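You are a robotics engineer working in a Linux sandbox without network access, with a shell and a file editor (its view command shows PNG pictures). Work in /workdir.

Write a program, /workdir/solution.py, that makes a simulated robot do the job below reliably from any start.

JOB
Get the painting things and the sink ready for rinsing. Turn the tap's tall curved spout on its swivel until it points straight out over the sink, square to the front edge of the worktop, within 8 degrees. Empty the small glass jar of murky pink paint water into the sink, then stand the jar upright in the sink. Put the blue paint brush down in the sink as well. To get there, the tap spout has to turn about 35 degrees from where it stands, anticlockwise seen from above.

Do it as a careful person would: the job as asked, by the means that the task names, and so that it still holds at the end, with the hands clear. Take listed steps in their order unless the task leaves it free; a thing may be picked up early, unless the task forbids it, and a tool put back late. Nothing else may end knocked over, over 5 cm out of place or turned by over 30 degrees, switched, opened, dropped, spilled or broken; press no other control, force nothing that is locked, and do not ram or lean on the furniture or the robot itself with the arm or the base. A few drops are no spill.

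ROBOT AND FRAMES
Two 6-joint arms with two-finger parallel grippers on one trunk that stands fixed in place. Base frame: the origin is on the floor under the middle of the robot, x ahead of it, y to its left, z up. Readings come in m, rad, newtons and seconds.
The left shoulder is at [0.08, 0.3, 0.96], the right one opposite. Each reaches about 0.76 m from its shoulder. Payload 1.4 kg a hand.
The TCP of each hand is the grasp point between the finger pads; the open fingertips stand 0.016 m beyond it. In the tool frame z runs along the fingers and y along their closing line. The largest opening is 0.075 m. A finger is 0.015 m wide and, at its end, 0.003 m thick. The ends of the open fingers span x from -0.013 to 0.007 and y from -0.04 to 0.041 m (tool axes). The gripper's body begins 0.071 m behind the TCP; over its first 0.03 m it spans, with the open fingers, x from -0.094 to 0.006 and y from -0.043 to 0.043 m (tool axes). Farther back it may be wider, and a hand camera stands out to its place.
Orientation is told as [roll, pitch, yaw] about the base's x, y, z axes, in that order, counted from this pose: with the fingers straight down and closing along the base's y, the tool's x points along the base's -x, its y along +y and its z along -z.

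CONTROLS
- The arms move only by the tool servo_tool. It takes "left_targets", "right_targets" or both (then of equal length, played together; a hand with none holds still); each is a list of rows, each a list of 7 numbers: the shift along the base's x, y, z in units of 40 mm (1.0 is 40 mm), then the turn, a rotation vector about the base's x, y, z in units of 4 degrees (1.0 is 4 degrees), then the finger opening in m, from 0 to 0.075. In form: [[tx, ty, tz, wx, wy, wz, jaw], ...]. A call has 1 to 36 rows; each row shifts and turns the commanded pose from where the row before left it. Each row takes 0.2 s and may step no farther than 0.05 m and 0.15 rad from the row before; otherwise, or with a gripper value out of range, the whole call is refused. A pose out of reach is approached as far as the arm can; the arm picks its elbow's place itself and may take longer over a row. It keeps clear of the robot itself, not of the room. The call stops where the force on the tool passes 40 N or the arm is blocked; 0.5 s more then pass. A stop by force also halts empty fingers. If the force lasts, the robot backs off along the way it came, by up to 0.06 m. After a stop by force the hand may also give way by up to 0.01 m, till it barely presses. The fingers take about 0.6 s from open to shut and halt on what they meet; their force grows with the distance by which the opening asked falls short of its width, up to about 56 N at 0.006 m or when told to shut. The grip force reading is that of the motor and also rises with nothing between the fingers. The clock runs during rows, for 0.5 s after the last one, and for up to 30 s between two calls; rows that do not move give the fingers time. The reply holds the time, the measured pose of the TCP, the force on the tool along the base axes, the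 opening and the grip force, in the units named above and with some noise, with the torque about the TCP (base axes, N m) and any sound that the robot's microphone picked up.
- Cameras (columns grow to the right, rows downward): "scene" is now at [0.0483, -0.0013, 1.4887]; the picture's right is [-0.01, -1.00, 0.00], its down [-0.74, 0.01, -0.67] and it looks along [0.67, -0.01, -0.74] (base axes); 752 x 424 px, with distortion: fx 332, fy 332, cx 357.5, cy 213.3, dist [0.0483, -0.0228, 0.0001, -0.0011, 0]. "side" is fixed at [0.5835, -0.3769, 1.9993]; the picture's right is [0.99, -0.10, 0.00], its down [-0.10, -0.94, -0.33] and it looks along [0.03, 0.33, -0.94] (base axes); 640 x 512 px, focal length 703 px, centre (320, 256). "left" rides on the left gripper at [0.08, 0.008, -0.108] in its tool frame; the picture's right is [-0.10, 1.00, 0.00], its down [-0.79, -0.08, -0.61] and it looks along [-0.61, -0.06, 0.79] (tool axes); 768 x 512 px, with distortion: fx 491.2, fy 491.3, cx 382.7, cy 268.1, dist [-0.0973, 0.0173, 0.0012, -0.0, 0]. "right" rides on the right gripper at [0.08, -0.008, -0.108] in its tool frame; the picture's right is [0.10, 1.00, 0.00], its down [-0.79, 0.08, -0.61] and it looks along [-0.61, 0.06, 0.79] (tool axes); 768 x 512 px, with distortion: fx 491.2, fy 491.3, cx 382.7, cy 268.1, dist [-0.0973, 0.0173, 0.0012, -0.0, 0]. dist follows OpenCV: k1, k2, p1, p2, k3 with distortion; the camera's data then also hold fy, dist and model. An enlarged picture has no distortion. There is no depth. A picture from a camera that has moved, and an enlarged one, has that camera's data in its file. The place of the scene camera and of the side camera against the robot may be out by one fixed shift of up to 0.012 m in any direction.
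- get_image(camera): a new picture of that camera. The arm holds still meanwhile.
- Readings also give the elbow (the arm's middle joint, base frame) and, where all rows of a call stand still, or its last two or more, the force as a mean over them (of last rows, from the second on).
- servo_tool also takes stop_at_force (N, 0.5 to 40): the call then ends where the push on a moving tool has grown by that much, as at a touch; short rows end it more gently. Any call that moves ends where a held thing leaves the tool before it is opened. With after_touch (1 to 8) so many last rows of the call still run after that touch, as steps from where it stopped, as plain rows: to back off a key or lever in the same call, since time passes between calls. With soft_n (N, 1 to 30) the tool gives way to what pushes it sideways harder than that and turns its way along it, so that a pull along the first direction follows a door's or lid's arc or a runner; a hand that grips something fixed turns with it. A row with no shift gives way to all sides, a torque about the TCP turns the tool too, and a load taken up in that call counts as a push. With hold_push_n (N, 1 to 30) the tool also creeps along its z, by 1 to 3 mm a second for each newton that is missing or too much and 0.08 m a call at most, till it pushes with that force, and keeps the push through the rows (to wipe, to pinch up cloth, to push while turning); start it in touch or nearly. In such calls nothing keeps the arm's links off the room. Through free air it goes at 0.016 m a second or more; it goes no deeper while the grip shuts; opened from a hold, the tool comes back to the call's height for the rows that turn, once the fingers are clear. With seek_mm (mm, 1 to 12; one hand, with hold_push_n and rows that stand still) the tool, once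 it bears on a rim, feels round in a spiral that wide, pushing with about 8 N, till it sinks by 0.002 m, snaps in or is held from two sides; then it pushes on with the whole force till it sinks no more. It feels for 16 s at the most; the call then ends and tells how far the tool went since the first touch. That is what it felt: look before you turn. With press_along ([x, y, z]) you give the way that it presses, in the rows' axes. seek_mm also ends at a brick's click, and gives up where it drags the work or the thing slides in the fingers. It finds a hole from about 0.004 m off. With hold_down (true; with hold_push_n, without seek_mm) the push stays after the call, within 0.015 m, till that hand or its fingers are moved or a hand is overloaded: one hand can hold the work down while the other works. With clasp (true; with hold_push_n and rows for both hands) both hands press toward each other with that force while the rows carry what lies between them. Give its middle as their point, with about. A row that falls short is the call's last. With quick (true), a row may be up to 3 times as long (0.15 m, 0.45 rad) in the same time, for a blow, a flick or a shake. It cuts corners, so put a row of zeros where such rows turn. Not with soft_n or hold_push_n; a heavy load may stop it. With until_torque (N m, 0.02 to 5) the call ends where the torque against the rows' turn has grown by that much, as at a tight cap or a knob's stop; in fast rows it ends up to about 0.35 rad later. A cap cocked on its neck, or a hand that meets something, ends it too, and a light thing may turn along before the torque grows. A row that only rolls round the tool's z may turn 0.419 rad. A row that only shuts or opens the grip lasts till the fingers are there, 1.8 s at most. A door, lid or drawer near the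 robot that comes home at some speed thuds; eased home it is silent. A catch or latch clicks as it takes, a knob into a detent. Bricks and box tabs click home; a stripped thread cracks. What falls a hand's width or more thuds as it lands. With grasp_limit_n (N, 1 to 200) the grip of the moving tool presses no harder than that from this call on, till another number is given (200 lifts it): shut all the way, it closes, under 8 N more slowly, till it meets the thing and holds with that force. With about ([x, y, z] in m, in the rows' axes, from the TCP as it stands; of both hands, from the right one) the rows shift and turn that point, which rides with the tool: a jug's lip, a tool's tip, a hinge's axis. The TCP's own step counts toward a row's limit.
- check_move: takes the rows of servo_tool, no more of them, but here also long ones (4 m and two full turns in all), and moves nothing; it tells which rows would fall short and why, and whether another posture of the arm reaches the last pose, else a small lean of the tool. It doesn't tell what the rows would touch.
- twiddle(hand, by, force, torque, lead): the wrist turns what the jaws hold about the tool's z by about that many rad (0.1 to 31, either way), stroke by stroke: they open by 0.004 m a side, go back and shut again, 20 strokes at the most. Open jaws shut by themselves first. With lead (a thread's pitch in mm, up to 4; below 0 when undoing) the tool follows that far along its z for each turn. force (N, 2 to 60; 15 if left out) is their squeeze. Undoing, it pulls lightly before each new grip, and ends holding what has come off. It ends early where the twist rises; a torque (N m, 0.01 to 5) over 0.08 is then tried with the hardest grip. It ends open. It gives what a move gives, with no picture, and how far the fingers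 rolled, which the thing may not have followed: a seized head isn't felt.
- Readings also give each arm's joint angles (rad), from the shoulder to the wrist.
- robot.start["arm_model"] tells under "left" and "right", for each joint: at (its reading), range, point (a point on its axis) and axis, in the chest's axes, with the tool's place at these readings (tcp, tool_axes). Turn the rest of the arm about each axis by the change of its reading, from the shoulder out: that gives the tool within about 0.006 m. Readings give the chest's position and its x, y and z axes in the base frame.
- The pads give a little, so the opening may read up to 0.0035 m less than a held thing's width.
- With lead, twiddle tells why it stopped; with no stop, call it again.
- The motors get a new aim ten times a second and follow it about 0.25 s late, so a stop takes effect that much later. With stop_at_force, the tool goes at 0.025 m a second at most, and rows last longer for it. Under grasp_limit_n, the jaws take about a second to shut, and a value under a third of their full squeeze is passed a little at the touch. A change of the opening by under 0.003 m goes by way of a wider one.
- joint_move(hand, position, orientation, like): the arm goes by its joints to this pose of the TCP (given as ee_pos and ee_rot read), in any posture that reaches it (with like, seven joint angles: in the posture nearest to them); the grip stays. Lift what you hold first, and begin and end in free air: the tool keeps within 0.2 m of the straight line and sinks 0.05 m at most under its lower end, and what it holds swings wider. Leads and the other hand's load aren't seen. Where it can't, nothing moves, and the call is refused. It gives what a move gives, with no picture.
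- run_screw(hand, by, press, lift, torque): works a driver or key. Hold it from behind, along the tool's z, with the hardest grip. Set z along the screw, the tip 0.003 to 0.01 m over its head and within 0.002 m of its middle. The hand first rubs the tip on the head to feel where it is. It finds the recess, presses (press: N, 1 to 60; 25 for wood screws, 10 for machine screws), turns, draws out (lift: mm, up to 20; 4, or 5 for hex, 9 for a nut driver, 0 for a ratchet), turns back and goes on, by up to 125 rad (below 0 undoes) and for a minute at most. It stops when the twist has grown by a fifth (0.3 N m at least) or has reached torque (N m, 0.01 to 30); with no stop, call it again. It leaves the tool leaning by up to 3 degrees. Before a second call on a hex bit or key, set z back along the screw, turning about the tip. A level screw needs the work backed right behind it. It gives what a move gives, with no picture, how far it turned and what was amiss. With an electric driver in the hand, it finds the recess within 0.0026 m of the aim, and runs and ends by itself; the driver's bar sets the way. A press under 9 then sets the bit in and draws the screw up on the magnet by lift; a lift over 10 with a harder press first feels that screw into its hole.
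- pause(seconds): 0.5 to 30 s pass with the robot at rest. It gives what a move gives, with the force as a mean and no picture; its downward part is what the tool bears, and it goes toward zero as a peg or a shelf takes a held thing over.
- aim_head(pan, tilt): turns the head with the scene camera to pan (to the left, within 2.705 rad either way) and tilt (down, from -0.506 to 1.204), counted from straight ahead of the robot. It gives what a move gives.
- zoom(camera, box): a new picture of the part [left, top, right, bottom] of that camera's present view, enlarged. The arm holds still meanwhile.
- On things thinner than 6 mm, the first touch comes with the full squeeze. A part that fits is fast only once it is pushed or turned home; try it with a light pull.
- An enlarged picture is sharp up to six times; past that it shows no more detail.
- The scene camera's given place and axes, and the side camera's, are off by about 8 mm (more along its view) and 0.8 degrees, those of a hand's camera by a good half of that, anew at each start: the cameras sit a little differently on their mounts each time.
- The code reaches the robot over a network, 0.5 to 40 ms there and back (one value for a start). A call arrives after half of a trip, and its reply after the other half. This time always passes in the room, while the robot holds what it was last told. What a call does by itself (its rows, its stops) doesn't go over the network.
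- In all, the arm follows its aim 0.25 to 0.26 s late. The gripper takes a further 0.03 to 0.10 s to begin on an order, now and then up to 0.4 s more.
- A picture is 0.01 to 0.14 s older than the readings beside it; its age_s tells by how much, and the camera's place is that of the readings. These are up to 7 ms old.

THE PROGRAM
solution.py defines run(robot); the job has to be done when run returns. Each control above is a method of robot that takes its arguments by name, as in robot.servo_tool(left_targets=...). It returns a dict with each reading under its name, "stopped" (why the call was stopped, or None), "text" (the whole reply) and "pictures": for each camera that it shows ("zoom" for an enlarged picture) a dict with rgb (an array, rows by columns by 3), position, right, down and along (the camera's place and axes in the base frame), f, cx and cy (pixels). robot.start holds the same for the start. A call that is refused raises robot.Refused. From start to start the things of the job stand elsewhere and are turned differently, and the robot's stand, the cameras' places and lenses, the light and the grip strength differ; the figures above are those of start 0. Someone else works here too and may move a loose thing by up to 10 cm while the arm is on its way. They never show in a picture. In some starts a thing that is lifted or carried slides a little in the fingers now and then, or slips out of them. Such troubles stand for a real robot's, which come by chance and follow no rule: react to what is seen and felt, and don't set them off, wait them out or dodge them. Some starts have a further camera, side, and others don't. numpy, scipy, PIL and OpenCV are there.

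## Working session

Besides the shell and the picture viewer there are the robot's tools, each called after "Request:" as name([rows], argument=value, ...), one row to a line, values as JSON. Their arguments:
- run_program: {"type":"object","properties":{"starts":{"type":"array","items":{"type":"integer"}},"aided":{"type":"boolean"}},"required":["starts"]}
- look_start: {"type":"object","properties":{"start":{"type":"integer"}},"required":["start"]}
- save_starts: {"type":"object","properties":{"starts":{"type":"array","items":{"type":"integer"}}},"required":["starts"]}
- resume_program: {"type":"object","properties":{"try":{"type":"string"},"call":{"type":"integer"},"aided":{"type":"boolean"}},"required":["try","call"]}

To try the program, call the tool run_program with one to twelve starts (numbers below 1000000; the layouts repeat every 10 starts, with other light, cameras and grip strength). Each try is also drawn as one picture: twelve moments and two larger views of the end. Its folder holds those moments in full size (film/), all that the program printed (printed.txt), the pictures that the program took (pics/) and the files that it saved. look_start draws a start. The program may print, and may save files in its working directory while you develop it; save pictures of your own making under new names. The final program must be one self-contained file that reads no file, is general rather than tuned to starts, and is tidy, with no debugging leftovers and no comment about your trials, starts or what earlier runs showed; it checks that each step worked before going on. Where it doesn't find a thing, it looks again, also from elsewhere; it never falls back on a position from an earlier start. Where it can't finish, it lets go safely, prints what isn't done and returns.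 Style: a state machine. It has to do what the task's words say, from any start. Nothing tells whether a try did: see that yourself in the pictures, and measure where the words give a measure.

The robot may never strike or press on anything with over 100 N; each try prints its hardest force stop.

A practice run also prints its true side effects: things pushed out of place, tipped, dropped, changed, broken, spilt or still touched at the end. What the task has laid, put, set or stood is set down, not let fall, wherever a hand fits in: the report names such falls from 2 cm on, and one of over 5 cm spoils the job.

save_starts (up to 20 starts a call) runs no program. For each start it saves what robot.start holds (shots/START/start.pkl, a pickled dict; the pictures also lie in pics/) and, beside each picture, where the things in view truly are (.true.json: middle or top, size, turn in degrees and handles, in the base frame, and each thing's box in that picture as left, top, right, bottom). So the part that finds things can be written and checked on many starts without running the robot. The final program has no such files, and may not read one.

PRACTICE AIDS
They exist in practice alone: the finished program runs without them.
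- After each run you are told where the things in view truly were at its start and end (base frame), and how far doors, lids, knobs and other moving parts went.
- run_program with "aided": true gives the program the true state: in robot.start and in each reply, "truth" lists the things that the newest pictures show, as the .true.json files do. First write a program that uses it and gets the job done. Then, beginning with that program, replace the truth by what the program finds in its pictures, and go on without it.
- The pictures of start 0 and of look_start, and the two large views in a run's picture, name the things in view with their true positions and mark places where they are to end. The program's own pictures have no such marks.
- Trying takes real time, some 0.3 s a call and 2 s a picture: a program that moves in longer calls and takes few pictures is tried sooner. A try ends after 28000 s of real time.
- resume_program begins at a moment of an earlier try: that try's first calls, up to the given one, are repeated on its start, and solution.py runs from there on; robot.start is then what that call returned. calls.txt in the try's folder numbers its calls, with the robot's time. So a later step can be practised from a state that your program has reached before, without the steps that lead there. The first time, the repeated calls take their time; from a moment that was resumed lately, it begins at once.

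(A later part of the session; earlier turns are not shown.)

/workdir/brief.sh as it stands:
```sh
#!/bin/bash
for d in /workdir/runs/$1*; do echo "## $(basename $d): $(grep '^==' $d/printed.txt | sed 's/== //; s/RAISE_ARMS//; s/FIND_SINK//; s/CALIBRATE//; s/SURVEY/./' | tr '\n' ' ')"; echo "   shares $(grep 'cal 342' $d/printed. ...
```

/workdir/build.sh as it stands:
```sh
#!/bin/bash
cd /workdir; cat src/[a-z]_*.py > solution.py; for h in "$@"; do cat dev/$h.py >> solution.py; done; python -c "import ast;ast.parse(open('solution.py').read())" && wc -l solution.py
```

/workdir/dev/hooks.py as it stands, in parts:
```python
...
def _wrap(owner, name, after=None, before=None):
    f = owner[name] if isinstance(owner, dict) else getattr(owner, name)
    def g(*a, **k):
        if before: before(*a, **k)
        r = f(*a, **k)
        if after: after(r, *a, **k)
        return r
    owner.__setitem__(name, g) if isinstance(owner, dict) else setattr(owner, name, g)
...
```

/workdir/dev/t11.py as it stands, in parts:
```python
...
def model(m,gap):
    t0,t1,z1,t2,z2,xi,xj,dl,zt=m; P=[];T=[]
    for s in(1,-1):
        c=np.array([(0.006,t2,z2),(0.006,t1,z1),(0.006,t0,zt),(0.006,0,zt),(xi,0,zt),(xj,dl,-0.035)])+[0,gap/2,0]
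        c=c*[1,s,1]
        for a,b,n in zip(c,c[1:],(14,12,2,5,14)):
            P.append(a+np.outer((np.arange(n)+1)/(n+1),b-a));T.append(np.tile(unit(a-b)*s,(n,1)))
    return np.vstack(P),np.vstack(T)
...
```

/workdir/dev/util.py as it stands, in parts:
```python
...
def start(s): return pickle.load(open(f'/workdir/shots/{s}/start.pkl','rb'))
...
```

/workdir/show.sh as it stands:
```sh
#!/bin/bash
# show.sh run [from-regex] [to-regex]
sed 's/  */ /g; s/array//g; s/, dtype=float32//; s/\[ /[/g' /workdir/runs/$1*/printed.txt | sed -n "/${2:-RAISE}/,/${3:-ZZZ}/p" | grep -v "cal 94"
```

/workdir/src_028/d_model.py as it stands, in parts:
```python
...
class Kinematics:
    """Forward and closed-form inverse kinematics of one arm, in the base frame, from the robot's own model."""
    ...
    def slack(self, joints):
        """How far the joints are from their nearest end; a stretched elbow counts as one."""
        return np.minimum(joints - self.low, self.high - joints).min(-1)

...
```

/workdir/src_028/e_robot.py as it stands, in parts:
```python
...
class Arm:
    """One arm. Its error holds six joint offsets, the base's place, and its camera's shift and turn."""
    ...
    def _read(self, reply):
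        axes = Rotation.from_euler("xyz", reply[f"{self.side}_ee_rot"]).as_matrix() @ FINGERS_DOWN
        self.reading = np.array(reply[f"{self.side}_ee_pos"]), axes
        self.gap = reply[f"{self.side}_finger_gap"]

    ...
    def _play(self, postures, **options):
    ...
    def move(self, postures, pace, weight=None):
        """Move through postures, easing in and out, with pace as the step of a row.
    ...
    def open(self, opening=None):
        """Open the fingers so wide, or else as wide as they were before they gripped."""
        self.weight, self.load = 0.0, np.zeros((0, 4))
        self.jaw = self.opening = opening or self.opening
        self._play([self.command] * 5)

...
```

Request:
run_program(starts=[20170,31281,42392,53403,64514,75625,86736,97847,108958,219069,330173,441287])

```text
start 20170: the program ran to its end; ended at 551 s after 222 calls; force stops 1, the hardest at 40 N; side effects: none; picture: runs/029_start20170/film.png
truly, at the start (base frame, m): tap spout middle [0.848, -0.155, 1.182], turned to -35.0 degrees (shut 0.0, open 60.0); rinse jar middle [0.409, -0.11, 0.958], turned 170.0 degrees; sink bowl middle [0.679, -0.2, 0.752], turned -90.0 degrees; sink bowl inside top [0.677, -0.2, 0.74], turned -90.0 degrees; blue wash brush middle [0.404, 0.121, 0.914], turned -69.0 degrees; mug middle [0.6, 0.391, 0.957], turned -60.0 degrees; cupboard door middle [0.411, 0.528, 0.515], turned to 0.0 degrees (shut 0.0, open 94.0)
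truly, at the end (base frame, m): tap spout middle [0.834, -0.203, 1.182], turned to 2.1 degrees (shut 0.0, open 60.0); rinse jar middle [0.573, -0.349, 0.788], turned 65.0 degrees; sink bowl middle [0.679, -0.2, 0.752], turned -90.0 degrees; sink bowl inside top [0.677, -0.2, 0.74], turned -90.0 degrees; blue wash brush middle [0.687, -0.122, 0.744], turned -119.0 degrees
truly, parts that move: tap spout turns from 0 (shut) to 60 (open) degrees: -35 at the start, -35 to 7.1 on the way, 2.1 at the end; cupboard door turns from 0 (shut) to 94 (open) degrees: 0 at the start, 0 to 0 on the way, 0 at the end; tap lever turns from 0 (shut) to 40 (open) degrees: 0 at the start, 0 to 0 on the way, 0 at the end; right sink cupboard door turns from 0 (shut) to 94 (open) degrees: 0 at the start, 0 to 0 on the way, 0 at the end; left sink cupboard door turns from 0 (shut) to 94 (open) degrees: 0 at the start, 0 to 0 on the way, 0 at the end
EMPTY_JAR: stopped in row 36 (right hand): the arm was blocked; the commanded pose is now the measured one
PICK_BRUSH: the fingers missed the brush
PICK_BRUSH: row 3 steps farther than a row can; nothing moved
PICK_BRUSH: row 3 steps farther than a row can; nothing moved
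PICK_BRUSH: the fingers missed the brush
SURVEY: stopped in row 1 (right hand): the force on the tool passed its limit at 40 N (the readings are from after the stop); the commanded pose is now the measured one

start 31281: the program ran to its end; ended at 321 s after 128 calls; force stops 1, the hardest at 40 N; side effects: none; picture: runs/029_start31281/film.png
truly, at the start (base frame, m): tap spout middle [0.798, -0.255, 1.182], turned to -35.0 degrees (shut 0.0, open 60.0); rinse jar middle [0.352, -0.273, 0.958], turned -169.0 degrees; sink bowl middle [0.629, -0.3, 0.752], turned -90.0 degrees; sink bowl inside top [0.627, -0.3, 0.74], turned -90.0 degrees; blue wash brush middle [0.451, -0.015, 0.914], turned -3.0 degrees; mug middle [0.55, 0.288, 0.957], turned -60.0 degrees; tap lever middle [0.862, -0.36, 0.982], turned to 0.0 degrees (shut 0.0, open 40.0); plug middle [0.856, -0.11, 0.926], turned -90.0 degrees; water jug middle [0.65, 0.438, 1.015], turned -90.0 degrees
truly, at the end (base frame, m): tap spout middle [0.784, -0.298, 1.182], turned to -1.4 degrees (shut 0.0, open 60.0); rinse jar middle [0.616, -0.419, 0.788], turned 150.0 degrees; sink bowl middle [0.629, -0.3, 0.752], turned -90.0 degrees; sink bowl inside top [0.627, -0.3, 0.74], turned -90.0 degrees; blue wash brush middle [0.642, -0.214, 0.744], turned 60.0 degrees; mug middle [0.55, 0.288, 0.957], turned -60.0 degrees
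truly, parts that move: tap spout turns from 0 (shut) to 60 (open) degrees: -35 at the start, -35.1 to -1.4 on the way, -1.4 at the end; tap lever turns from 0 (shut) to 40 (open) degrees: 0 at the start, 0 to 0 on the way, 0 at the end; left sink cupboard door turns from 0 (shut) to 94 (open) degrees: 0 at the start, 0 to 0 on the way, 0 at the end
PICK_BRUSH: stopped in row 1 (right hand): the force on the tool passed its limit at 40 N (the readings are from after the stop); the commanded pose is now the measured one

start 42392: the program ran to its end; ended at 335 s after 128 calls; force stops 0; side effects: none; picture: runs/029_start42392/film.png
truly, at the start (base frame, m): tap spout middle [0.848, -0.055, 1.182], turned to -35.0 degrees (shut 0.0, open 60.0); rinse jar middle [0.409, -0.279, 0.958], turned -83.0 degrees; sink bowl middle [0.679, -0.1, 0.752], turned -90.0 degrees; sink bowl inside top [0.677, -0.1, 0.74], turned -90.0 degrees; blue wash brush middle [0.413, -0.124, 0.914], turned -79.0 degrees; mug middle [0.6, 0.261, 0.957], turned -60.0 degrees; water jug middle [0.7, 0.411, 1.015], turned -90.0 degrees
truly, at the end (base frame, m): tap spout middle [0.834, -0.096, 1.182], turned to -2.9 degrees (shut 0.0, open 60.0); rinse jar middle [0.631, -0.234, 0.788], turned -132.0 degrees; sink bowl middle [0.679, -0.1, 0.752], turned -90.0 degrees; sink bowl inside top [0.677, -0.1, 0.74], turned -90.0 degrees; blue wash brush middle [0.642, -0.04, 0.744], turned -90.0 degrees
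truly, parts that move: tap spout turns from 0 (shut) to 60 (open) degrees: -35 at the start, -35 to -2.9 on the way, -2.9 at the end; tap lever turns from 0 (shut) to 40 (open) degrees: 0 at the start, 0 to 0 on the way, 0 at the end; left sink cupboard door turns from 0 (shut) to 94 (open) degrees: 0 at the start, 0 to 0 on the way, 0 at the end

start 53403: the program ran to its end; ended at 291 s after 109 calls; force stops 0; side effects: none; picture: runs/029_start53403/film.png
truly, at the start (base frame, m): tap spout middle [0.848, -0.255, 1.182], turned to -35.0 degrees (shut 0.0, open 60.0); rinse jar middle [0.41, -0.103, 0.958], turned 41.0 degrees; sink bowl middle [0.679, -0.3, 0.752], turned -90.0 degrees; sink bowl inside top [0.677, -0.3, 0.74], turned -90.0 degrees; blue wash brush middle [0.551, 0.075, 0.914], turned 57.0 degrees; mug middle [0.6, 0.404, 0.957], turned -60.0 degrees; cupboard door middle [0.411, 0.428, 0.515], turned to 0.0 degrees (shut 0.0, open 94.0)
truly, at the end (base frame, m): tap spout middle [0.834, -0.3, 1.182], turned to 0.1 degrees (shut 0.0, open 60.0); rinse jar middle [0.612, -0.434, 0.788], turned -25.0 degrees; sink bowl middle [0.679, -0.3, 0.752], turned -90.0 degrees; sink bowl inside top [0.677, -0.3, 0.74], turned -90.0 degrees; blue wash brush middle [0.719, -0.186, 0.744], turned 30.0 degrees
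truly, parts that move: tap spout turns from 0 (shut) to 60 (open) degrees: -35 at the start, -35 to 0.1 on the way, 0.1 at the end; cupboard door turns from 0 (shut) to 94 (open) degrees: 0 at the start, 0 to 0 on the way, 0 at the end; tap lever turns from 0 (shut) to 40 (open) degrees: 0 at the start, 0 to 0 on the way, 0 at the end; right sink cupboard door turns from 0 (shut) to 94 (open) degrees: 0 at the start, 0 to 0 on the way, 0 at the end; left sink cupboard door turns from 0 (shut) to 94 (open) degrees: 0 at the start, 0 to 0 on the way, 0 at the end

start 64514: the program ran to its end; ended at 303 s after 107 calls; force stops 0; side effects: none; picture: runs/029_start64514/film.png
truly, at the start (base frame, m): tap spout middle [0.848, 0.045, 1.182], turned to -35.0 degrees (shut 0.0, open 60.0); rinse jar middle [0.401, 0.133, 0.958], turned 176.0 degrees; sink bowl middle [0.679, 0.0, 0.752], turned -90.0 degrees; sink bowl inside top [0.677, 0.0, 0.74], turned -90.0 degrees; blue wash brush middle [0.526, 0.372, 0.914], turned 18.0 degrees
truly, at the end (base frame, m): tap spout middle [0.834, 0.002, 1.182], turned to -1.8 degrees (shut 0.0, open 60.0); rinse jar middle [0.584, -0.026, 0.788], turned 172.0 degrees; sink bowl middle [0.679, 0.0, 0.752], turned -90.0 degrees; sink bowl inside top [0.677, 0.0, 0.74], turned -90.0 degrees; blue wash brush middle [0.711, 0.104, 0.744], turned 30.0 degrees
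truly, parts that move: tap spout turns from 0 (shut) to 60 (open) degrees: -35 at the start, -35 to -1.8 on the way, -1.8 at the end; tap lever turns from 0 (shut) to 40 (open) degrees: 0 at the start, 0 to 0 on the way, 0 at the end; left sink cupboard door turns from 0 (shut) to 94 (open) degrees: 0 at the start, 0 to 0 on the way, 0 at the end

start 75625: the program ran to its end; ended at 378 s after 148 calls; force stops 0; side effects: none; picture: runs/029_start75625/film.png
truly, at the start (base frame, m): tap spout middle [0.848, -0.055, 1.182], turned to -35.0 degrees (shut 0.0, open 60.0); rinse jar middle [0.406, -0.089, 0.958], turned 104.0 degrees; sink bowl middle [0.679, -0.1, 0.752], turned -90.0 degrees; sink bowl inside top [0.677, -0.1, 0.74], turned -90.0 degrees; blue wash brush middle [0.436, 0.225, 0.914], turned 179.0 degrees; mug middle [0.6, 0.519, 0.957], turned -60.0 degrees
truly, at the end (base frame, m): tap spout middle [0.834, -0.093, 1.182], turned to -4.9 degrees (shut 0.0, open 60.0); rinse jar middle [0.634, -0.238, 0.788], turned 38.0 degrees; sink bowl middle [0.679, -0.1, 0.752], turned -90.0 degrees; sink bowl inside top [0.677, -0.1, 0.74], turned -90.0 degrees; blue wash brush middle [0.618, -0.017, 0.744], turned 75.0 degrees; mug middle [0.6, 0.519, 0.957], turned -60.0 degrees
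truly, parts that move: tap spout turns from 0 (shut) to 60 (open) degrees: -35 at the start, -35 to -4.9 on the way, -4.9 at the end; tap lever turns from 0 (shut) to 40 (open) degrees: 0 at the start, 0 to 0 on the way, 0 at the end; left sink cupboard door turns from 0 (shut) to 94 (open) degrees: 0 at the start, 0 to 0 on the way, 0 at the end

start 86736: the program ran to its end; ended at 296 s after 108 calls; force stops 0; side effects: none; picture: runs/029_start86736/film.png
truly, at the start (base frame, m): tap spout middle [0.798, -0.205, 1.182], turned to -35.0 degrees (shut 0.0, open 60.0); rinse jar middle [0.35, -0.218, 0.958], turned 95.0 degrees; sink bowl middle [0.629, -0.25, 0.752], turned -90.0 degrees; sink bowl inside top [0.627, -0.25, 0.74], turned -90.0 degrees; blue wash brush middle [0.371, 0.052, 0.914], turned 108.0 degrees; mug middle [0.55, 0.369, 0.957], turned -60.0 degrees; tap lever middle [0.862, -0.31, 0.982], turned to 0.0 degrees (shut 0.0, open 40.0); water jug middle [0.65, 0.519, 1.015], turned -90.0 degrees; plug middle [0.856, -0.06, 0.926], turned -90.0 degrees
truly, at the end (base frame, m): tap spout middle [0.784, -0.25, 1.182], turned to 0.0 degrees (shut 0.0, open 60.0); rinse jar middle [0.629, -0.368, 0.788], turned 63.0 degrees; sink bowl middle [0.629, -0.25, 0.752], turned -90.0 degrees; sink bowl inside top [0.627, -0.25, 0.74], turned -90.0 degrees; blue wash brush middle [0.668, -0.164, 0.744], turned 30.0 degrees; mug middle [0.55, 0.369, 0.957], turned -60.0 degrees
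truly, parts that move: tap spout turns from 0 (shut) to 60 (open) degrees: -35 at the start, -35 to 0 on the way, 0 at the end; tap lever turns from 0 (shut) to 40 (open) degrees: 0 at the start, 0 to 0 on the way, 0 at the end

start 97847: the program ran to its end; ended at 313 s after 115 calls; force stops 0; side effects: none; picture: runs/029_start97847/film.png
truly, at the start (base frame, m): tap spout middle [0.848, 0.045, 1.182], turned to -35.0 degrees (shut 0.0, open 60.0); rinse jar middle [0.404, -0.12, 0.958], turned 33.0 degrees; sink bowl middle [0.679, 0.0, 0.752], turned -90.0 degrees; sink bowl inside top [0.677, 0.0, 0.74], turned -90.0 degrees; blue wash brush middle [0.401, 0.04, 0.914], turned -74.0 degrees; mug middle [0.6, 0.41, 0.957], turned -60.0 degrees
truly, at the end (base frame, m): tap spout middle [0.834, 0.002, 1.182], turned to -1.5 degrees (shut 0.0, open 60.0); rinse jar middle [0.584, -0.031, 0.788], turned 79.0 degrees; sink bowl middle [0.679, 0.0, 0.752], turned -90.0 degrees; sink bowl inside top [0.677, 0.0, 0.74], turned -90.0 degrees; blue wash brush middle [0.714, 0.102, 0.744], turned 30.0 degrees; mug middle [0.6, 0.41, 0.957], turned -60.0 degrees
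truly, parts that move: tap spout turns from 0 (shut) to 60 (open) degrees: -35 at the start, -35 to -1.5 on the way, -1.5 at the end; tap lever turns from 0 (shut) to 40 (open) degrees: 0 at the start, 0 to 0 on the way, 0 at the end; left sink cupboard door turns from 0 (shut) to 94 (open) degrees: 0 at the start, 0 to 0 on the way, 0 at the end

start 108958: the program ran to its end; ended at 373 s after 144 calls; force stops 0; side effects: none; picture: runs/029_start108958/film.png
truly, at the start (base frame, m): tap spout middle [0.848, -0.055, 1.182], turned to -35.0 degrees (shut 0.0, open 60.0); rinse jar middle [0.409, -0.195, 0.958], turned 16.0 degrees; sink bowl middle [0.679, -0.1, 0.752], turned -90.0 degrees; sink bowl inside top [0.677, -0.1, 0.74], turned -90.0 degrees; blue wash brush middle [0.43, 0.015, 0.914], turned -90.0 degrees; mug middle [0.6, 0.395, 0.957], turned -60.0 degrees
truly, at the end (base frame, m): tap spout middle [0.834, -0.099, 1.182], turned to -0.7 degrees (shut 0.0, open 60.0); rinse jar middle [0.601, -0.243, 0.788], turned -46.0 degrees; sink bowl middle [0.679, -0.1, 0.752], turned -90.0 degrees; sink bowl inside top [0.677, -0.1, 0.74], turned -90.0 degrees; blue wash brush middle [0.596, -0.022, 0.744], turned -91.0 degrees; mug middle [0.6, 0.395, 0.957], turned -60.0 degrees
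truly, parts that move: tap spout turns from 0 (shut) to 60 (open) degrees: -35 at the start, -35 to -0.7 on the way, -0.7 at the end; tap lever turns from 0 (shut) to 40 (open) degrees: 0 at the start, 0 to 0 on the way, 0 at the end; right sink cupboard door turns from 0 (shut) to 94 (open) degrees: 0 at the start, 0 to 0 on the way, 0 at the end; left sink cupboard door turns from 0 (shut) to 94 (open) degrees: 0 at the start, 0 to 0 on the way, 0 at the end

start 219069: the program ran to its end; ended at 321 s after 123 calls; force stops 0; side effects: none; picture: runs/029_start219069/film.png
truly, at the start (base frame, m): tap spout middle [0.798, -0.205, 1.182], turned to -35.0 degrees (shut 0.0, open 60.0); rinse jar middle [0.355, -0.263, 0.958], turned -91.0 degrees; sink bowl middle [0.629, -0.25, 0.752], turned -90.0 degrees; sink bowl inside top [0.627, -0.25, 0.74], turned -90.0 degrees; blue wash brush middle [0.38, -0.117, 0.914], turned -90.0 degrees; mug middle [0.55, 0.262, 0.957], turned -60.0 degrees; tap lever middle [0.862, -0.31, 0.982], turned to 0.0 degrees (shut 0.0, open 40.0); water jug middle [0.65, 0.413, 1.015], turned -90.0 degrees; plug middle [0.856, -0.06, 0.926], turned -90.0 degrees
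truly, at the end (base frame, m): tap spout middle [0.784, -0.248, 1.182], turned to -1.7 degrees (shut 0.0, open 60.0); rinse jar middle [0.625, -0.367, 0.788], turned -122.0 degrees; sink bowl middle [0.629, -0.25, 0.752], turned -90.0 degrees; sink bowl inside top [0.627, -0.25, 0.74], turned -90.0 degrees; blue wash brush middle [0.637, -0.175, 0.744], turned -120.0 degrees; mug middle [0.55, 0.262, 0.957], turned -60.0 degrees
truly, parts that move: tap spout turns from 0 (shut) to 60 (open) degrees: -35 at the start, -35 to -1.7 on the way, -1.7 at the end; tap lever turns from 0 (shut) to 40 (open) degrees: 0 at the start, 0 to 0 on the way, 0 at the end; left sink cupboard door turns from 0 (shut) to 94 (open) degrees: 0 at the start, 0 to 0 on the way, 0 at the end
PICK_BRUSH: the brush is not where it was

start 330173: the program ran to its end; ended at 321 s after 119 calls; force stops 0; side effects: none; picture: runs/029_start330173/film.png
truly, at the start (base frame, m): tap spout middle [0.848, -0.255, 1.182], turned to -35.0 degrees (shut 0.0, open 60.0); rinse jar middle [0.41, -0.103, 0.958], turned 41.0 degrees; sink bowl middle [0.679, -0.3, 0.752], turned -90.0 degrees; sink bowl inside top [0.677, -0.3, 0.74], turned -90.0 degrees; blue wash brush middle [0.551, 0.075, 0.914], turned 57.0 degrees; mug middle [0.6, 0.404, 0.957], turned -60.0 degrees; cupboard door middle [0.411, 0.428, 0.515], turned to 0.0 degrees (shut 0.0, open 94.0)
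truly, at the end (base frame, m): tap spout middle [0.834, -0.298, 1.182], turned to -1.5 degrees (shut 0.0, open 60.0); rinse jar middle [0.59, -0.425, 0.788], turned -28.0 degrees; sink bowl middle [0.679, -0.3, 0.752], turned -90.0 degrees; sink bowl inside top [0.677, -0.3, 0.74], turned -90.0 degrees; blue wash brush middle [0.718, -0.222, 0.744], turned 45.0 degrees
truly, parts that move: tap spout turns from 0 (shut) to 60 (open) degrees: -35 at the start, -35 to -1.5 on the way, -1.5 at the end; cupboard door turns from 0 (shut) to 94 (open) degrees: 0 at the start, 0 to 0 on the way, 0 at the end; tap lever turns from 0 (shut) to 40 (open) degrees: 0 at the start, 0 to 0 on the way, 0 at the end; right sink cupboard door turns from 0 (shut) to 94 (open) degrees: 0 at the start, 0 to 0 on the way, 0 at the end; left sink cupboard door turns from 0 (shut) to 94 (open) degrees: 0 at the start, 0 to 0 on the way, 0 at the end
PICK_BRUSH: the brush is not where it was

start 441287: the program ran to its end; ended at 307 s after 113 calls; force stops 0; side effects: none; picture: runs/029_start441287/film.png
truly, at the start (base frame, m): tap spout middle [0.848, 0.045, 1.182], turned to -35.0 degrees (shut 0.0, open 60.0); rinse jar middle [0.404, -0.12, 0.958], turned 33.0 degrees; sink bowl middle [0.679, 0.0, 0.752], turned -90.0 degrees; sink bowl inside top [0.677, 0.0, 0.74], turned -90.0 degrees; blue wash brush middle [0.401, 0.04, 0.914], turned -74.0 degrees; mug middle [0.6, 0.41, 0.957], turned -60.0 degrees
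truly, at the end (base frame, m): tap spout middle [0.834, 0.002, 1.182], turned to -1.2 degrees (shut 0.0, open 60.0); rinse jar middle [0.588, -0.031, 0.788], turned 80.0 degrees; sink bowl middle [0.679, 0.0, 0.752], turned -90.0 degrees; sink bowl inside top [0.677, 0.0, 0.74], turned -90.0 degrees; blue wash brush middle [0.722, 0.106, 0.744], turned 31.0 degrees; mug middle [0.6, 0.41, 0.957], turned -60.0 degrees
truly, parts that move: tap spout turns from 0 (shut) to 60 (open) degrees: -35 at the start, -35 to -1.1 on the way, -1.2 at the end; tap lever turns from 0 (shut) to 40 (open) degrees: 0 at the start, 0 to 0 on the way, 0 at the end; left sink cupboard door turns from 0 (shut) to 94 (open) degrees: 0 at the start, 0 to 0 on the way, 0 at the end
```

```bash
cd /workdir; cp solution.py dev/solution_029.py; cp -r src src_029; sed -n '40,222p' runs/029_start20170/calls.txt | sed 's/ s servo_tool//; s/ s get_image/ IMG/; s/ s zoom/ z/; s/\.[0-9]//' | tr '\n' ';' | cut -c1-2200; echo; ls runs/029_start20170/film runs/029_start20170/pics | grep -v json | tr '\n' ' '
```

```text
40 106;41 110;42 111;43 116;44 123;45 125;46 126;47 128;48 129;49 132;50 134;51 137;52 144;53 145;54 145 IMG;55 145 z;56 145 z;57 152;58 155;59 157;60 162;61 164;62 165;63 167;64 169;65 170;66 173;67 180;68 182;69 182 IMG;70 182 z;71 182 z;72 191;73 196;74 197 IMG;75 201;76 205;77 207;78 208;79 210;80 211;81 213;82 213 IMG;83 216;84 223;85 228;86 236;87 244;88 252;89 258;90 260;91 262;92 264;93 265;94 268;95 274;96 276;97 276 IMG;98 276 z;99 276 z;100 283;101 289;102 289 IMG;103 294;104 297;105 299;106 300;107 302;108 303;109 305;110 305 IMG;111 308;112 309;113 311;114 312;115 320;116 321;117 326;118 334;119 338;120 341 s pause;121 347;122 347 IMG;123 352;124 357;125 358;126 360;127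 361;128 363;129 364;130 367;131 369;132 373;133 380;134 382;135 382 IMG;136 382 z;137 382 z;138 385;139 392;140 395;141 395 IMG;142 398;143 399;144 401;145 402;146 404;147 404 IMG;148 405;149 407;150 410;151 418;152 420;153 420 IMG;154 420 z;155 420 z;156 423;157 427;158 429;159 430;160 431;161 436;162 438;163 438 IMG;164 438 z;165 438 z;166 441;167 446;168 447;169 448;170 454;171 456;172 456 IMG;173 456 z;174 456 z;175 459;176 464;177 465;178 465 IMG;179 466;180 468;181 469;182 471;183 473;184 473 IMG;185 474;186 476;187 477;188 478;189 480;190 483;191 490;192 492;193 492 IMG;194 492 z;195 492 z;196 495;197 503;198 506;199 506 IMG;200 509;201 510;202 512;203 513;204 515;205 515 IMG;206 516;207 520;208 526;209 531;210 532;211 534;212 535;213 537;214 541;215 548;216 550;217 550 IMG;218 550 z;219 550 z;220 550 z;

runs/029_start20170/film: 00_0s.png 01_20s.png 02_52s.png 03_75s.png 04_117s.png 05_146s.png 06_209s.png 07_269s.png 08_368s.png 09_439s.png 10_548s.png 11_551s.png  runs/029_start20170/pics: 000_left.png 000_right.png 000_scene.png 000_side.png 010_scene.png 013_scene.png 014_scene.png 015_zoom.png 016_zoom.png 019_left.png 022_left.png 025_left.png 028_left.png 032_scene.png 033_zoom.png 034_zoom.png 037_right.png 040_right.png 043_right.png 046_right.png 050_scene.png 051_zoom.png 052_zoom.png 072_scene.png 073_zoom.png 074_zoom.png 090_scene.png 091_zoom.png 092_zoom.png 096_right.png 105_right.png 124_scene.png 125_zoom.png 126_zoom.png 129_right.png 138_right.png 153_right.png 167_scene.png 168_zoom.png 169_zoom.png 173_right.png 180_right.png 186_scene.png 187_zoom.png 188_zoom.png 197_scene.png 198_zoom.png 199_zoom.png 207_scene.png 208_zoom.png 209_zoom.png 213_right.png 219_right.png 229_scene.png 230_zoom.png 231_zoom.png 235_right.png 241_right.png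 255_scene.png 256_zoom.png 257_zoom.png 258_zoom.png 
```

View /workdir/runs/029_start20170/film.png

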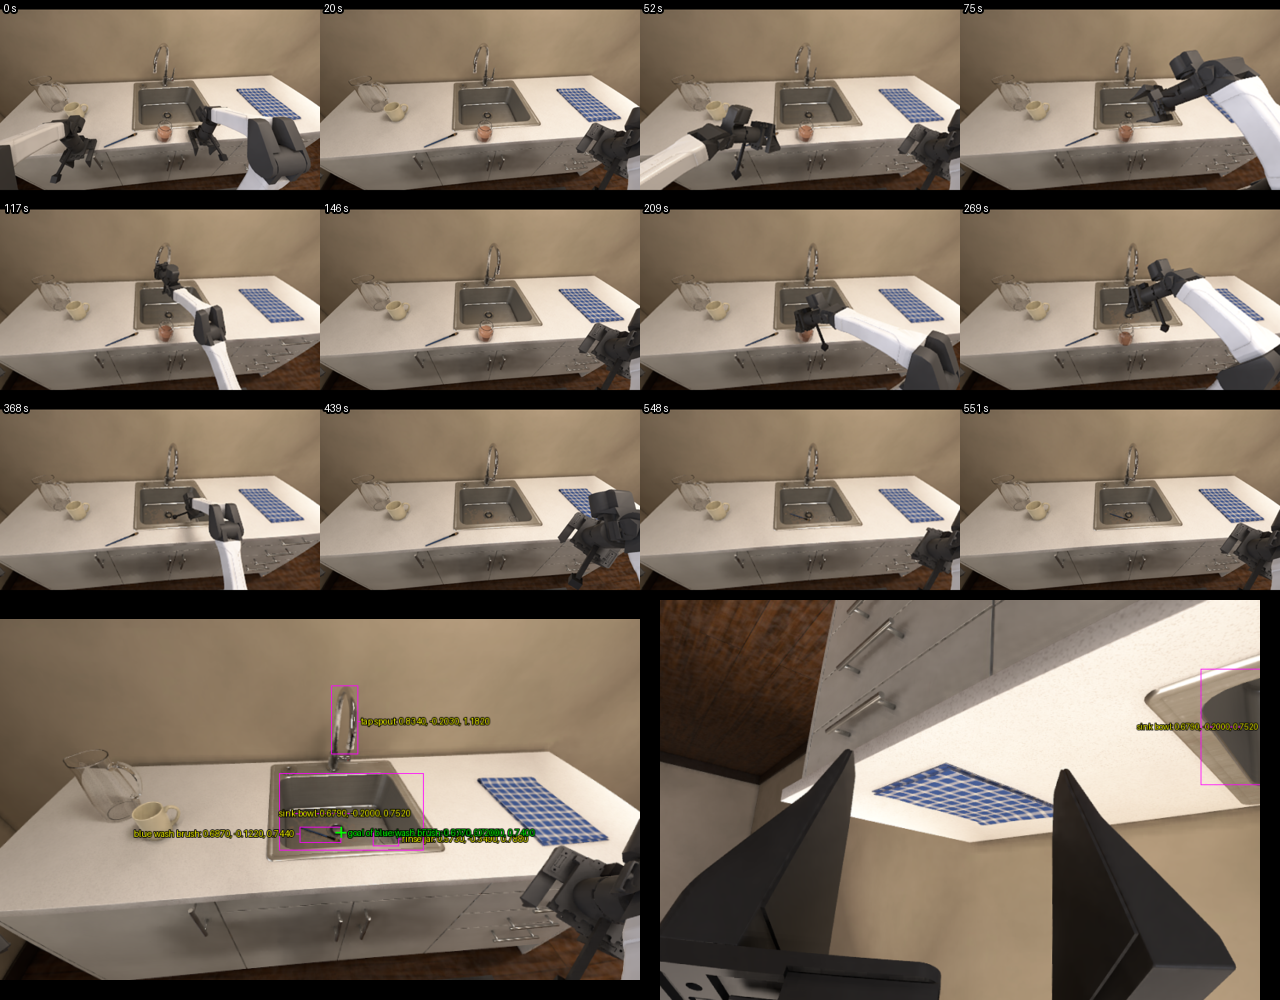

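```bash
cd /workdir; cat > dev/exp_text.py <<'E'

def _txt(r, a, reply):
    lines = [l for l in reply.get("text", "").splitlines() if not l.startswith(("t:", "left_", "right_", "chest", "head"))]
    if lines and hasattr(a, 'command'): print("   TEXT", " | ".join(lines)[:300])
    if hasattr(a, 'command'): print("   J", (a.joints * 1e3).astype(int), "real", (np.array(reply[a.side + "_joint angles"]) * 1e3).astype(int), "slack", int(a.model.slack(a.command) * 1e3))
_wrap(Arm, '_read', _txt)
E
bash build.sh hooks exp_text
```

```text
1528 solution.py
```

Request:
run_program(starts=[20170,31281], aided=true)

```text
start 20170: the program ran to its end; ended at 563 s after 209 calls; force stops 2, the hardest at 40 N; side effects: none; picture: runs/030_start20170/film.png
truly, at the start (base frame, m): tap spout middle [0.848, -0.155, 1.182], turned to -35.0 degrees (shut 0.0, open 60.0); rinse jar middle [0.409, -0.11, 0.958], turned 170.0 degrees; sink bowl middle [0.679, -0.2, 0.752], turned -90.0 degrees; sink bowl inside top [0.677, -0.2, 0.74], turned -90.0 degrees; blue wash brush middle [0.404, 0.121, 0.914], turned -69.0 degrees; mug middle [0.6, 0.391, 0.957], turned -60.0 degrees; cupboard door middle [0.411, 0.528, 0.515], turned to 0.0 degrees (shut 0.0, open 94.0)
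truly, at the end (base frame, m): tap spout middle [0.834, -0.199, 1.182], turned to -0.5 degrees (shut 0.0, open 60.0); rinse jar middle [0.369, 0.002, 0.958], turned -148.0 degrees; sink bowl middle [0.679, -0.2, 0.752], turned -90.0 degrees; sink bowl inside top [0.677, -0.2, 0.74], turned -90.0 degrees; blue wash brush middle [0.404, 0.121, 0.914], turned -69.0 degrees
truly, parts that move: tap spout turns from 0 (shut) to 60 (open) degrees: -35 at the start, -35 to -0.5 on the way, -0.5 at the end; cupboard door turns from 0 (shut) to 94 (open) degrees: 0 at the start, 0 to 0 on the way, 0 at the end; tap lever turns from 0 (shut) to 40 (open) degrees: 0 at the start, 0 to 0 on the way, 0 at the end

start 31281: the program ran to its end; ended at 281 s after 108 calls; force stops 0; side effects: none; picture: runs/030_start31281/film.png
truly, at the start (base frame, m): tap spout middle [0.798, -0.255, 1.182], turned to -35.0 degrees (shut 0.0, open 60.0); rinse jar middle [0.352, -0.273, 0.958], turned -169.0 degrees; sink bowl middle [0.629, -0.3, 0.752], turned -90.0 degrees; sink bowl inside top [0.627, -0.3, 0.74], turned -90.0 degrees; blue wash brush middle [0.451, -0.015, 0.914], turned -3.0 degrees; mug middle [0.55, 0.288, 0.957], turned -60.0 degrees; tap lever middle [0.862, -0.36, 0.982], turned to 0.0 degrees (shut 0.0, open 40.0); plug middle [0.856, -0.11, 0.926], turned -90.0 degrees; water jug middle [0.65, 0.438, 1.015], turned -90.0 degrees
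truly, at the end (base frame, m): tap spout middle [0.784, -0.298, 1.182], turned to -1.3 degrees (shut 0.0, open 60.0); rinse jar middle [0.632, -0.414, 0.788], turned -174.0 degrees; sink bowl middle [0.629, -0.3, 0.752], turned -90.0 degrees; sink bowl inside top [0.627, -0.3, 0.74], turned -90.0 degrees; blue wash brush middle [0.64, -0.213, 0.744], turned 58.0 degrees; mug middle [0.55, 0.288, 0.957], turned -60.0 degrees
truly, parts that move: tap spout turns from 0 (shut) to 60 (open) degrees: -35 at the start, -35.1 to -1.3 on the way, -1.3 at the end; tap lever turns from 0 (shut) to 40 (open) degrees: 0 at the start, 0 to 0 on the way, 0 at the end; left sink cupboard door turns from 0 (shut) to 94 (open) degrees: 0 at the start, 0 to 0 on the way, 0 at the end
```

```bash
cd /workdir; bash build.sh; bash brief.sh 030_start20170 | cut -c1-260; bash show.sh 030_start20170 | grep "cal 342" | tail -3 | cut -c1-170;  bash show.sh 030_start20170 PICK_JAR | head -64 | cut -c1-200 | sed 's/ real \[/ R[/'
```

```text
1469 solution.py
## 030_start20170:   .  .  . TURN_SPOUT . PICK_JAR EMPTY_JAR RECOVER . PICK_JAR RECOVER . PICK_JAR EMPTY_JAR RECOVER . PICK_JAR EMPTY_JAR RECOVER . PICK_JAR RECOVER . PICK_JAR EMPTY_JAR RECOVER . PICK_JAR RECOVER . GIVE_UP 
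   shares 0.95 0.95 0.91 0.81 0.85 0.74 0.87 0.94 0.84 0.78 
EMPTY_JAR: stopped in row 24 (right hand): the arm was blocked; the commanded pose is now the measured one
PICK_JAR: stopped in row 11 (right hand): the held thing left the tool; the commanded pose is now the measured one
EMPTY_JAR: stopped in row 23 (right hand): the arm was blocked; the commanded pose is now the measured one
EMPTY_JAR: stopped in row 6 (right hand): the force on the tool passed its limit at 40 N (the readings are from after the stop); the commanded pose is
PICK_JAR: the jar is not where it was
EMPTY_JAR: stopped in row 3 (right hand): the force on the tool passed its limit at 40 N (the readings are from after the stop); the commanded pose is
PICK_JAR: the jar is not where it was
Not seen to be done: empty the jar into the sink; stand the jar in the sink; put the brush in the sink
 #30 cal 342 share 0.94 [9.5 2. 4.6 83.9 -2.2 22.9 -660.7 193.9 -0.8 -4.5 1.9 5.2 6.1 -2.9 -4. ] moved [-2. -2.6 -0.4]
 #32 cal 342 share 0.84 [7.2 -4.7 3.6 88.3 -8.9 20.1 -659.4 195.7 -0.9 -4.1 2. 5.4 6.9 -5.2 -3.5] moved [-0.5 1.9 1.1]
 #34 cal 342 share 0.78 [3. -2.5 3.6 91.1 -12.7 13.7 -659.1 197.3 -2. -4.1 2.1 5.4 7.5 -5.3 -2.8] moved [0.4 0.7 -0.8]
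== PICK_JAR
 choose take the jar right 1.37 -8.06 lean 27 bank 15
 #58 t151 r at [-492.2 -231.3 1087.3] miss [1. -0.1 1.3] qlag [-9 0 3 2 -6 -6] --++-+ F [-1 0 0] gap 36.1 0.0 
 TEXT right joints allow a turn about the tool's z of: [2.443, -2.443]
 J [-890 -699 1896 1197 1577 6] R[-892 -700 0 1895 1199 1576 3] slack 335
 #59 t157 r at [-270.3 103.4 1055.7] miss [0.4 -2.1 1.5] qlag [3 2 2 -3 -4 0] ++---+ F [-4 -3 -2] gap 36.1 0.0 
 TEXT right joints allow a turn about the tool's z of: [2.094, -2.094]
 J [440 295 1199 1159 1317 17] R[440 297 0 1197 1162 1316 16] slack 379
 #60 rim (([-271.4, 94.9, 1005.7]), ([-2.1, 5.7, 0.7]), ([98.2]))
 #61 t162 r at [-278.3 112.8 1034. ] miss [0.7 -0.8 -1.4] qlag [2 -12 14 -16 2 7] +-+-++ F [4 2 2] gap 36.1 0.1 
 TEXT right joints allow a turn about the tool's z of: [1.92, -2.269]
 J [476 -11 1740 627 1354 117] R[476 -10 0 1740 628 1353 117] slack 924
 #62 t166 r at [-285.1 124.4 989.8] miss [0.4 -0.3 2.3] qlag [2 -1 10 -11 4 5] +++-++ F [2 1 2] gap 36.1 0.1 
 TEXT right joints allow a turn about the tool's z of: [1.92, -2.269]
 J [517 -22 1935 423 1379 151] R[517 -23 0 1936 424 1377 150] slack 1108
 #63 t167 r at [-284.1 125.1 989.1] miss [1.3 0.3 1.6] qlag [4 -3 15 -10 9 10] +++-++ F [2 0 1] gap 36.1 0.2 
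 TEXT right joints allow a turn about the tool's z of: [1.92, -2.269]
 J [517 -21 1938 414 1377 150] R[517 -23 0 1939 415 1377 150] slack 1100
 #64 t169 r at [-284.1 125.8 988.9] miss [1.4 1.1 1.4] qlag [2 -4 17 -6 6 8] +-+-++ F [4 1 3] gap 36.1 0.0 
 TEXT right joints allow a turn about the tool's z of: [1.92, -2.269]
 J [521 -22 1941 408 1384 156] R[522 -23 0 1943 407 1384 157] slack 1094
 #65 t170 r at [-283.9 126.2 988.8] miss [1.6 1.5 1.3] qlag [0 -1 13 6 3 6] +-++++ F [1 0 2] gap 36.1 0.0 
 TEXT right joints allow a turn about the tool's z of: [1.92, -2.269]
 J [523 -25 1948 398 1387 159] R[522 -26 0 1950 398 1386 159] slack 1091
 #66 t172 r at [-283.7 125.8 988.6] miss [1.8 1.1 1.2] qlag [-1 0 9 18 -1 4] -+-+-- F [2 0 2] gap 36.1 0.1 
 TEXT right joints allow a turn about the tool's z of: [1.92, -2.269]
 J [522 -26 1950 396 1389 158] R[524 -26 0 1951 396 1389 159] slack 1094
 #67 t174 r at [-284.8 125.5 987.3] miss [0.6 0.8 -0.1] qlag [0 1 4 19 4 2] -+-+-- F [3 1 2] gap 11.8 56.5 
 TEXT right joints allow a turn about the tool's z of: [1.92, -2.269]
 J [520 -27 1955 395 1383 161] R[520 -28 0 1955 396 1382 161] slack 1094
 #68 water True
 #69 t176 r at [-284.3 126.1 1015.1] miss [1.2 1.3 -2.4] qlag [2 -4 -7 14 7 -5] ---+-- F [-1 -1 -6] gap 11.4 56.5 
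 TEXT right joints allow a turn about the tool's z of: [1.92, -2.269]
 J [518 -24 1839 517 1375 161] R[518 -24 0 1838 518 1377 162] slack 1052
 #70 t184 r at [-141.2 72.4 1098.1] miss [-3.4 4. 3.6] qlag [0 14 -9 18 8 -1] -+-+++ F [-9 -4 -10] gap 11.4 56.1 
 TEXT right joints allow a turn about the tool's z of: [1.047, -2.967]
 J [436 478 864 1063 2007 916] R[436 476 0 867 1061 2007 916] slack 449
 #71 t186 r at [-136.9 71.3 1100. ] miss [0.9 2.9 5.6] qlag [0 9 -1 14 16 0] -+-+++ F [-5 -2 -7] gap 11.4 55.8 
 TEXT right joints allow a turn about the tool's z of: [1.047, -0.698]
 J [432 519 787 1111 2016 940] R[433 518 0 791 1110 2016 941] slack 381
== EMPTY_JAR
 #72 t191 r at [48.1 129.7 1089.7] miss [-8.4 -0.4 -21.1] qlag [-1 11 -22 -76 14 16] -+--++ F [1 0 0] gap 11.3 55.8 stopped in row 24 (right hand): the arm was blocked; the commanded pos {'stops so fa
 TEXT right joints allow a turn about the tool's z of: [0.698, -0.524] | stops so far: 1 | stopped in row 24 (right hand): the arm was blocked; the commanded pose is now the measured one
 J [420 850 773 196 2152 1313] R[421 850 0 775 195 2154 1312] slack 340
EMPTY_JAR: stopped in row 24 (right hand): the arm was blocked; the commanded pose is now the measured one
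== RECOVER
 #73 t199 r at [-152.6 75.2 1096.3] miss [132.9 -49.5 108.8] qlag [20 14 41 23 61 -30] +++--- F [10 5 4] gap 11.3 56.0 {'stops so far': 1}
 TEXT right joints allow a turn about the tool's z of: [1.047, -2.967] | stops so far: 1
 J [424 397 996 987 1919 864] R[424 396 0 997 988 1920 864] slack 573
 #74 t207 r at [-278.8 126.9 1016.4] miss [6.7 2.2 28.9] qlag [51 -3 86 -56 104 -52] +++--- F [3 2 -2] gap 11.3 56.6 {'stops so far': 1}
 TEXT right joints allow a turn about the tool's z of: [1.92, -2.269] | stops so far: 1
 J [468 -20 1858 468 1278 209] R[468 -21 0 1859 469 1278 209] slack 1125
 #75 t208 r at [-288.8 121.6 1005.1] miss [-3.4 -3.2 17.6] qlag [50 -4 70 -95 101 -46] +++++- F [2 0 -2] gap 11.3 56.0 {'stops so far': 1}
 TEXT right joints allow a turn about the tool's z of: [1.92, -2.269] | stops so far: 1
 J [470 -19 1875 507 1282 202] R[469 -21 0 1878 506 1281 202] slack 1108
 #76 t211 r at [-292.8 117.3 1018.1] miss [-4. -4.3 13. ] qlag [43 0 43 -68 84 -33] -+-+-+ F [-2 -1 -6] gap 11.6 56.1 {'stops so far': 1}
 TEXT right joints allow a turn about the tool's z of: [1.745, -2.269] | stops so far: 1
 J [426 -19 1831 576 1197 236] R[426 -19 0 1831 578 1197 236] slack 1028
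 #77 t213 r at [-289.9 120.1 1024.3] miss [-1.1 -1.5 19.2] qlag [42 0 58 -62 88 -40] -+-+-+ F [-1 0 -3] gap 36.3 0.1 {'stops so far': 1}
 TEXT right joints allow a turn about the tool's z of: [1.745, -2.269] | stops so far: 1
 J [427 -19 1817 570 1193 243] R[426 -19 0 1819 571 1192 243] slack 1028
 #78 t214 r at [-289.7 120.1 1024.5] miss [-0.9 -1.5 19.4] qlag [42 -1 59 -63 88 -39] -+-+-+ F [-2 0 -3] gap 36.3 0.0 {'stops so far': 1}
 TEXT right joints allow a turn about the tool's z of: [1.745, -2.269] | stops so far: 1
 J [427 -18 1815 571 1193 242] R[426 -19 0 1819 569 1192 243] slack 1028
```

```bash
cd /workdir; bash show.sh 030_start20170 PICK_JAR | sed 's/TEXT right joints allow a turn about the tool.s z of://; s/| stops so far: [0-9]//; s/{.stops so far.: [0-9]}//; s/ real \[[^]]*\]//; s/; the commanded pos.*//' | awk '/^ #.* at /{printf "\n%s",$0;next} /^ +\[|^ J /{printf "%s",$0;next} {printf "\n%s",$0}' > /tmp/l.txt; grep -n -B3 -A2 "^EMPTY_JAR: stopped" /tmp/l.txt | grep " at " | tail -n +3 | sed 's/stopped in row \([0-9]*\) (right hand): the \([a-z]*\)[^[|J]*/STOP \1 \2 /g' | cut -c1-200; echo; grep "gap 7[45]" /tmp/l.txt | cut -c1-110; grep -c "out of reach" runs/030_start20170/printed.txt; grep TEXT runs/030_start20170/printed.txt | sed 's/TEXT [a-z]* joints allow[^]]*\]//; s/[0-9]//g' | cut -c1-200 | sort | uniq -c
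```

```text
22- #73 t199 r at [-152.6 75.2 1096.3] miss [132.9 -49.5 108.8] qlag [20 14 41 23 61 -30] +++--- F [10 5 4] gap 11.3 56.0   [1.047, -2.967]  J [424 397 996 987 1919 864] slack 573
73- #116 t311 r at [-134.3 97.2 1100.4] miss [0.8 2.9 6.1] qlag [0 20 -22 32 12 1] -+-+++ F [-6 -3 -8] gap 11.1 56.1   [1.396, -2.793]  J [424 486 866 960 1808 649] slack 438
75- #117 t316 r at [45.2 142.3 1087.7] miss [-8.7 -0.3 -28.7] qlag [-3 2 -16 -94 5 8] -+--++ F [0 0 -1] gap 9.9 55.9 STOP 23 arm [0.873, -0.698]  | STOP 23 arm J [402 825 826 132 1992 1150] slack 398
78- #118 t324 r at [-157.9 106.2 1094.3] miss [150.1 -69.5 106.1] qlag [28 4 51 12 72 -28] +++--- F [9 3 2] gap 9.8 56.0   [1.396, -2.618]  J [425 380 1047 880 1693 599] slack 691
112- #147 t396 r at [-154.2 131.3 1075.5] miss [-188.7 -38.3 -9.7] qlag [48 74 306 -1117 538 685] ++--++ F [12 3 2] gap 7.4 55.4 STOP 6 force [2.094, -1.92] , the hardest at 40 N | STOP 6 force J [326
113:EMPTY_JAR: STOP 6 force 
115- #148 t404 r at [-290.3 171.9 1047.4] miss [26.2 -15.1 61. ] qlag [2 17 28 3 17 12] +++--+ F [7 3 1] gap 7.3 56.1 {'stops so far': '3, the hardest at 40 N'}  [1.92, -2.094] , the hardest at 40 N J
162- #186 t501 r at [74.3 137. 1121.5] miss [1.8 1.5 16.1] qlag [-17 -72 184 -85 -65 55] ++--++ F [-21 -9 -12] gap 8.7 55.9 {'stops so far': '3, the hardest at 40 N'}  [0.873, 0.0] , the hardest at 40
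163- #187 t502 r at [72.3 134.7 1069.6] miss [27.4 29.7 -61.9] qlag [-3 224 180 -1322 65 594] ++--++ F [-2 -1 -1] gap 8.7 56.1 STOP 3 force [0.873, -0.175] , the hardest at 40 N | STOP 3 force J [399 
164:EMPTY_JAR: STOP 3 force 
166- #188 t510 r at [-130.2 84.8 1096.4] miss [180.3 -121. 109.7] qlag [22 15 47 -5 68 -44] +++--- F [12 6 6] gap 8.7 55.8 {'stops so far': '4, the hardest at 40 N'}  [1.222, -2.793] , the hardest at 

 #81 t225 r at [-487.5 -231.9 1118.7] miss [5.7 -0.7 32.7] qlag [138 -61 152 -69 177 42] --+++- F [0 -1 2] gap
 #100 t270 r at [-491.8 -233. 1088.5] miss [1.5 -1.7 2.5] qlag [3 -5 8 4 6 6] --+++- F [1 0 1] gap 75.1 0.1   
 #126 t349 r at [-486.6 -231.8 1118.9] miss [6.7 -0.6 32.9] qlag [122 -44 138 -51 167 46] --+++- F [0 -2 2] ga
 #156 t425 r at [-492. -230.7 1109.7] miss [1.3 0.5 23.7] qlag [2 9 74 -13 20 40] --+++- F [-1 -1 2] gap 75.3 
 #166 t451 r at [-491.7 -230.8 1109.4] miss [1.6 0.5 23.4] qlag [10 6 75 -14 30 40] --+++- F [2 2 3] gap 75.1 
 #196 t536 r at [-487.9 -227.8 1130.9] miss [5.3 3.4 44.9] qlag [167 -68 205 -104 219 47] --+++- F [0 -1 3] ga
 #206 t562 r at [-487.6 -226.7 1129.8] miss [5.7 4.5 43.8] qlag [166 -70 204 -110 224 51] --+-+- F [1 0 1] gap
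2
     43    
     56     | stops so far: 
      2     | stops so far:  | stopped in row  (right hand): the arm was blocked; the commanded pose is now the measured one
      1     | stops so far:  | stopped in row  (right hand): the held thing left the tool; the commanded pose is now the measured one
     45     | stops so far: , the hardest at  N
      2     | stops so far: , the hardest at  N | stopped in row  (right hand): the force on the tool passed its limit at  N (the readings are from after the stop); the commanded pose is now the measured one
      1    TEXT right hand out of reach, approached as far as the arm can: row  (row : the arm can't take that pose from this posture; short by . m and . rad) | right joints allow a turn about the tool's z of
```

```bash
cd /workdir; python - <<'E'
import pickle,glob,numpy as np
st=pickle.load(open(sorted(glob.glob('shots/*/start.pkl'))[0],'rb'))
m={k:(np.asarray(v).tolist() if not isinstance(v,str) else v) for k,v in st['arm_model']['right'].items()}
open('dev/exp_base.py','w').write(f'''
np.set_printoptions(precision=2, suppress=True, linewidth=220)
def make(robot):
    a = Arm.__new__(Arm); a.robot, a.side = robot, "right"
    a.model = Kinematics(robot.start["arm_model"]["right"] if "arm_model" in robot.start else {m!r}, np.array(robot.start["chest position"]))
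    a.error = np.array([3, -2.5, 3.6, 91.1, -12.7, 13.7, -659.1, 197.3, -2, 0,0,0,0,0,0]) / 1e3
    a._read(robot.start); a.command = a.goal = a.joints; a.jaw = 0.0; a.weight = 0; a.load = np.zeros((0, 4)); a.trail = []
    rd = Arm._read
    def _r(s, reply):
        rd(s, reply); print("t%.1f" % reply["t"], "J", (s.joints * 1e3).astype(int), "lag", ((s.command - s.joints) * 1e3).astype(int), "F", np.round(reply["right_ft_force"]), "M", np.array(reply["right_moment"]), str(reply["stopped"] or "")[:60], reply.get("heard", ""))
    Arm._read = _r
    return a
''')
E
cat > dev/exp_a.py <<'E'
def run(robot):
    a = make(robot); print("arm_model" in robot.start)
    q0, q1 = a.joints, np.array([419, 861, 751, 120, 2166, 1329]) / 1e3
    for part in (0.5, 0.7, 0.8, 0.87, 0.93, 1.0, 1.08):
        try: a.move(q0 + part * (q1 - q0), a.STEADY)
        except Setback: break
    robot.get_image(camera="scene"); robot.get_image(camera="side")
    a._play([a.command] * 5); a._play([a.command] * 5)
E
bash build.sh exp_base exp_a
```

```text
1489 solution.py
```

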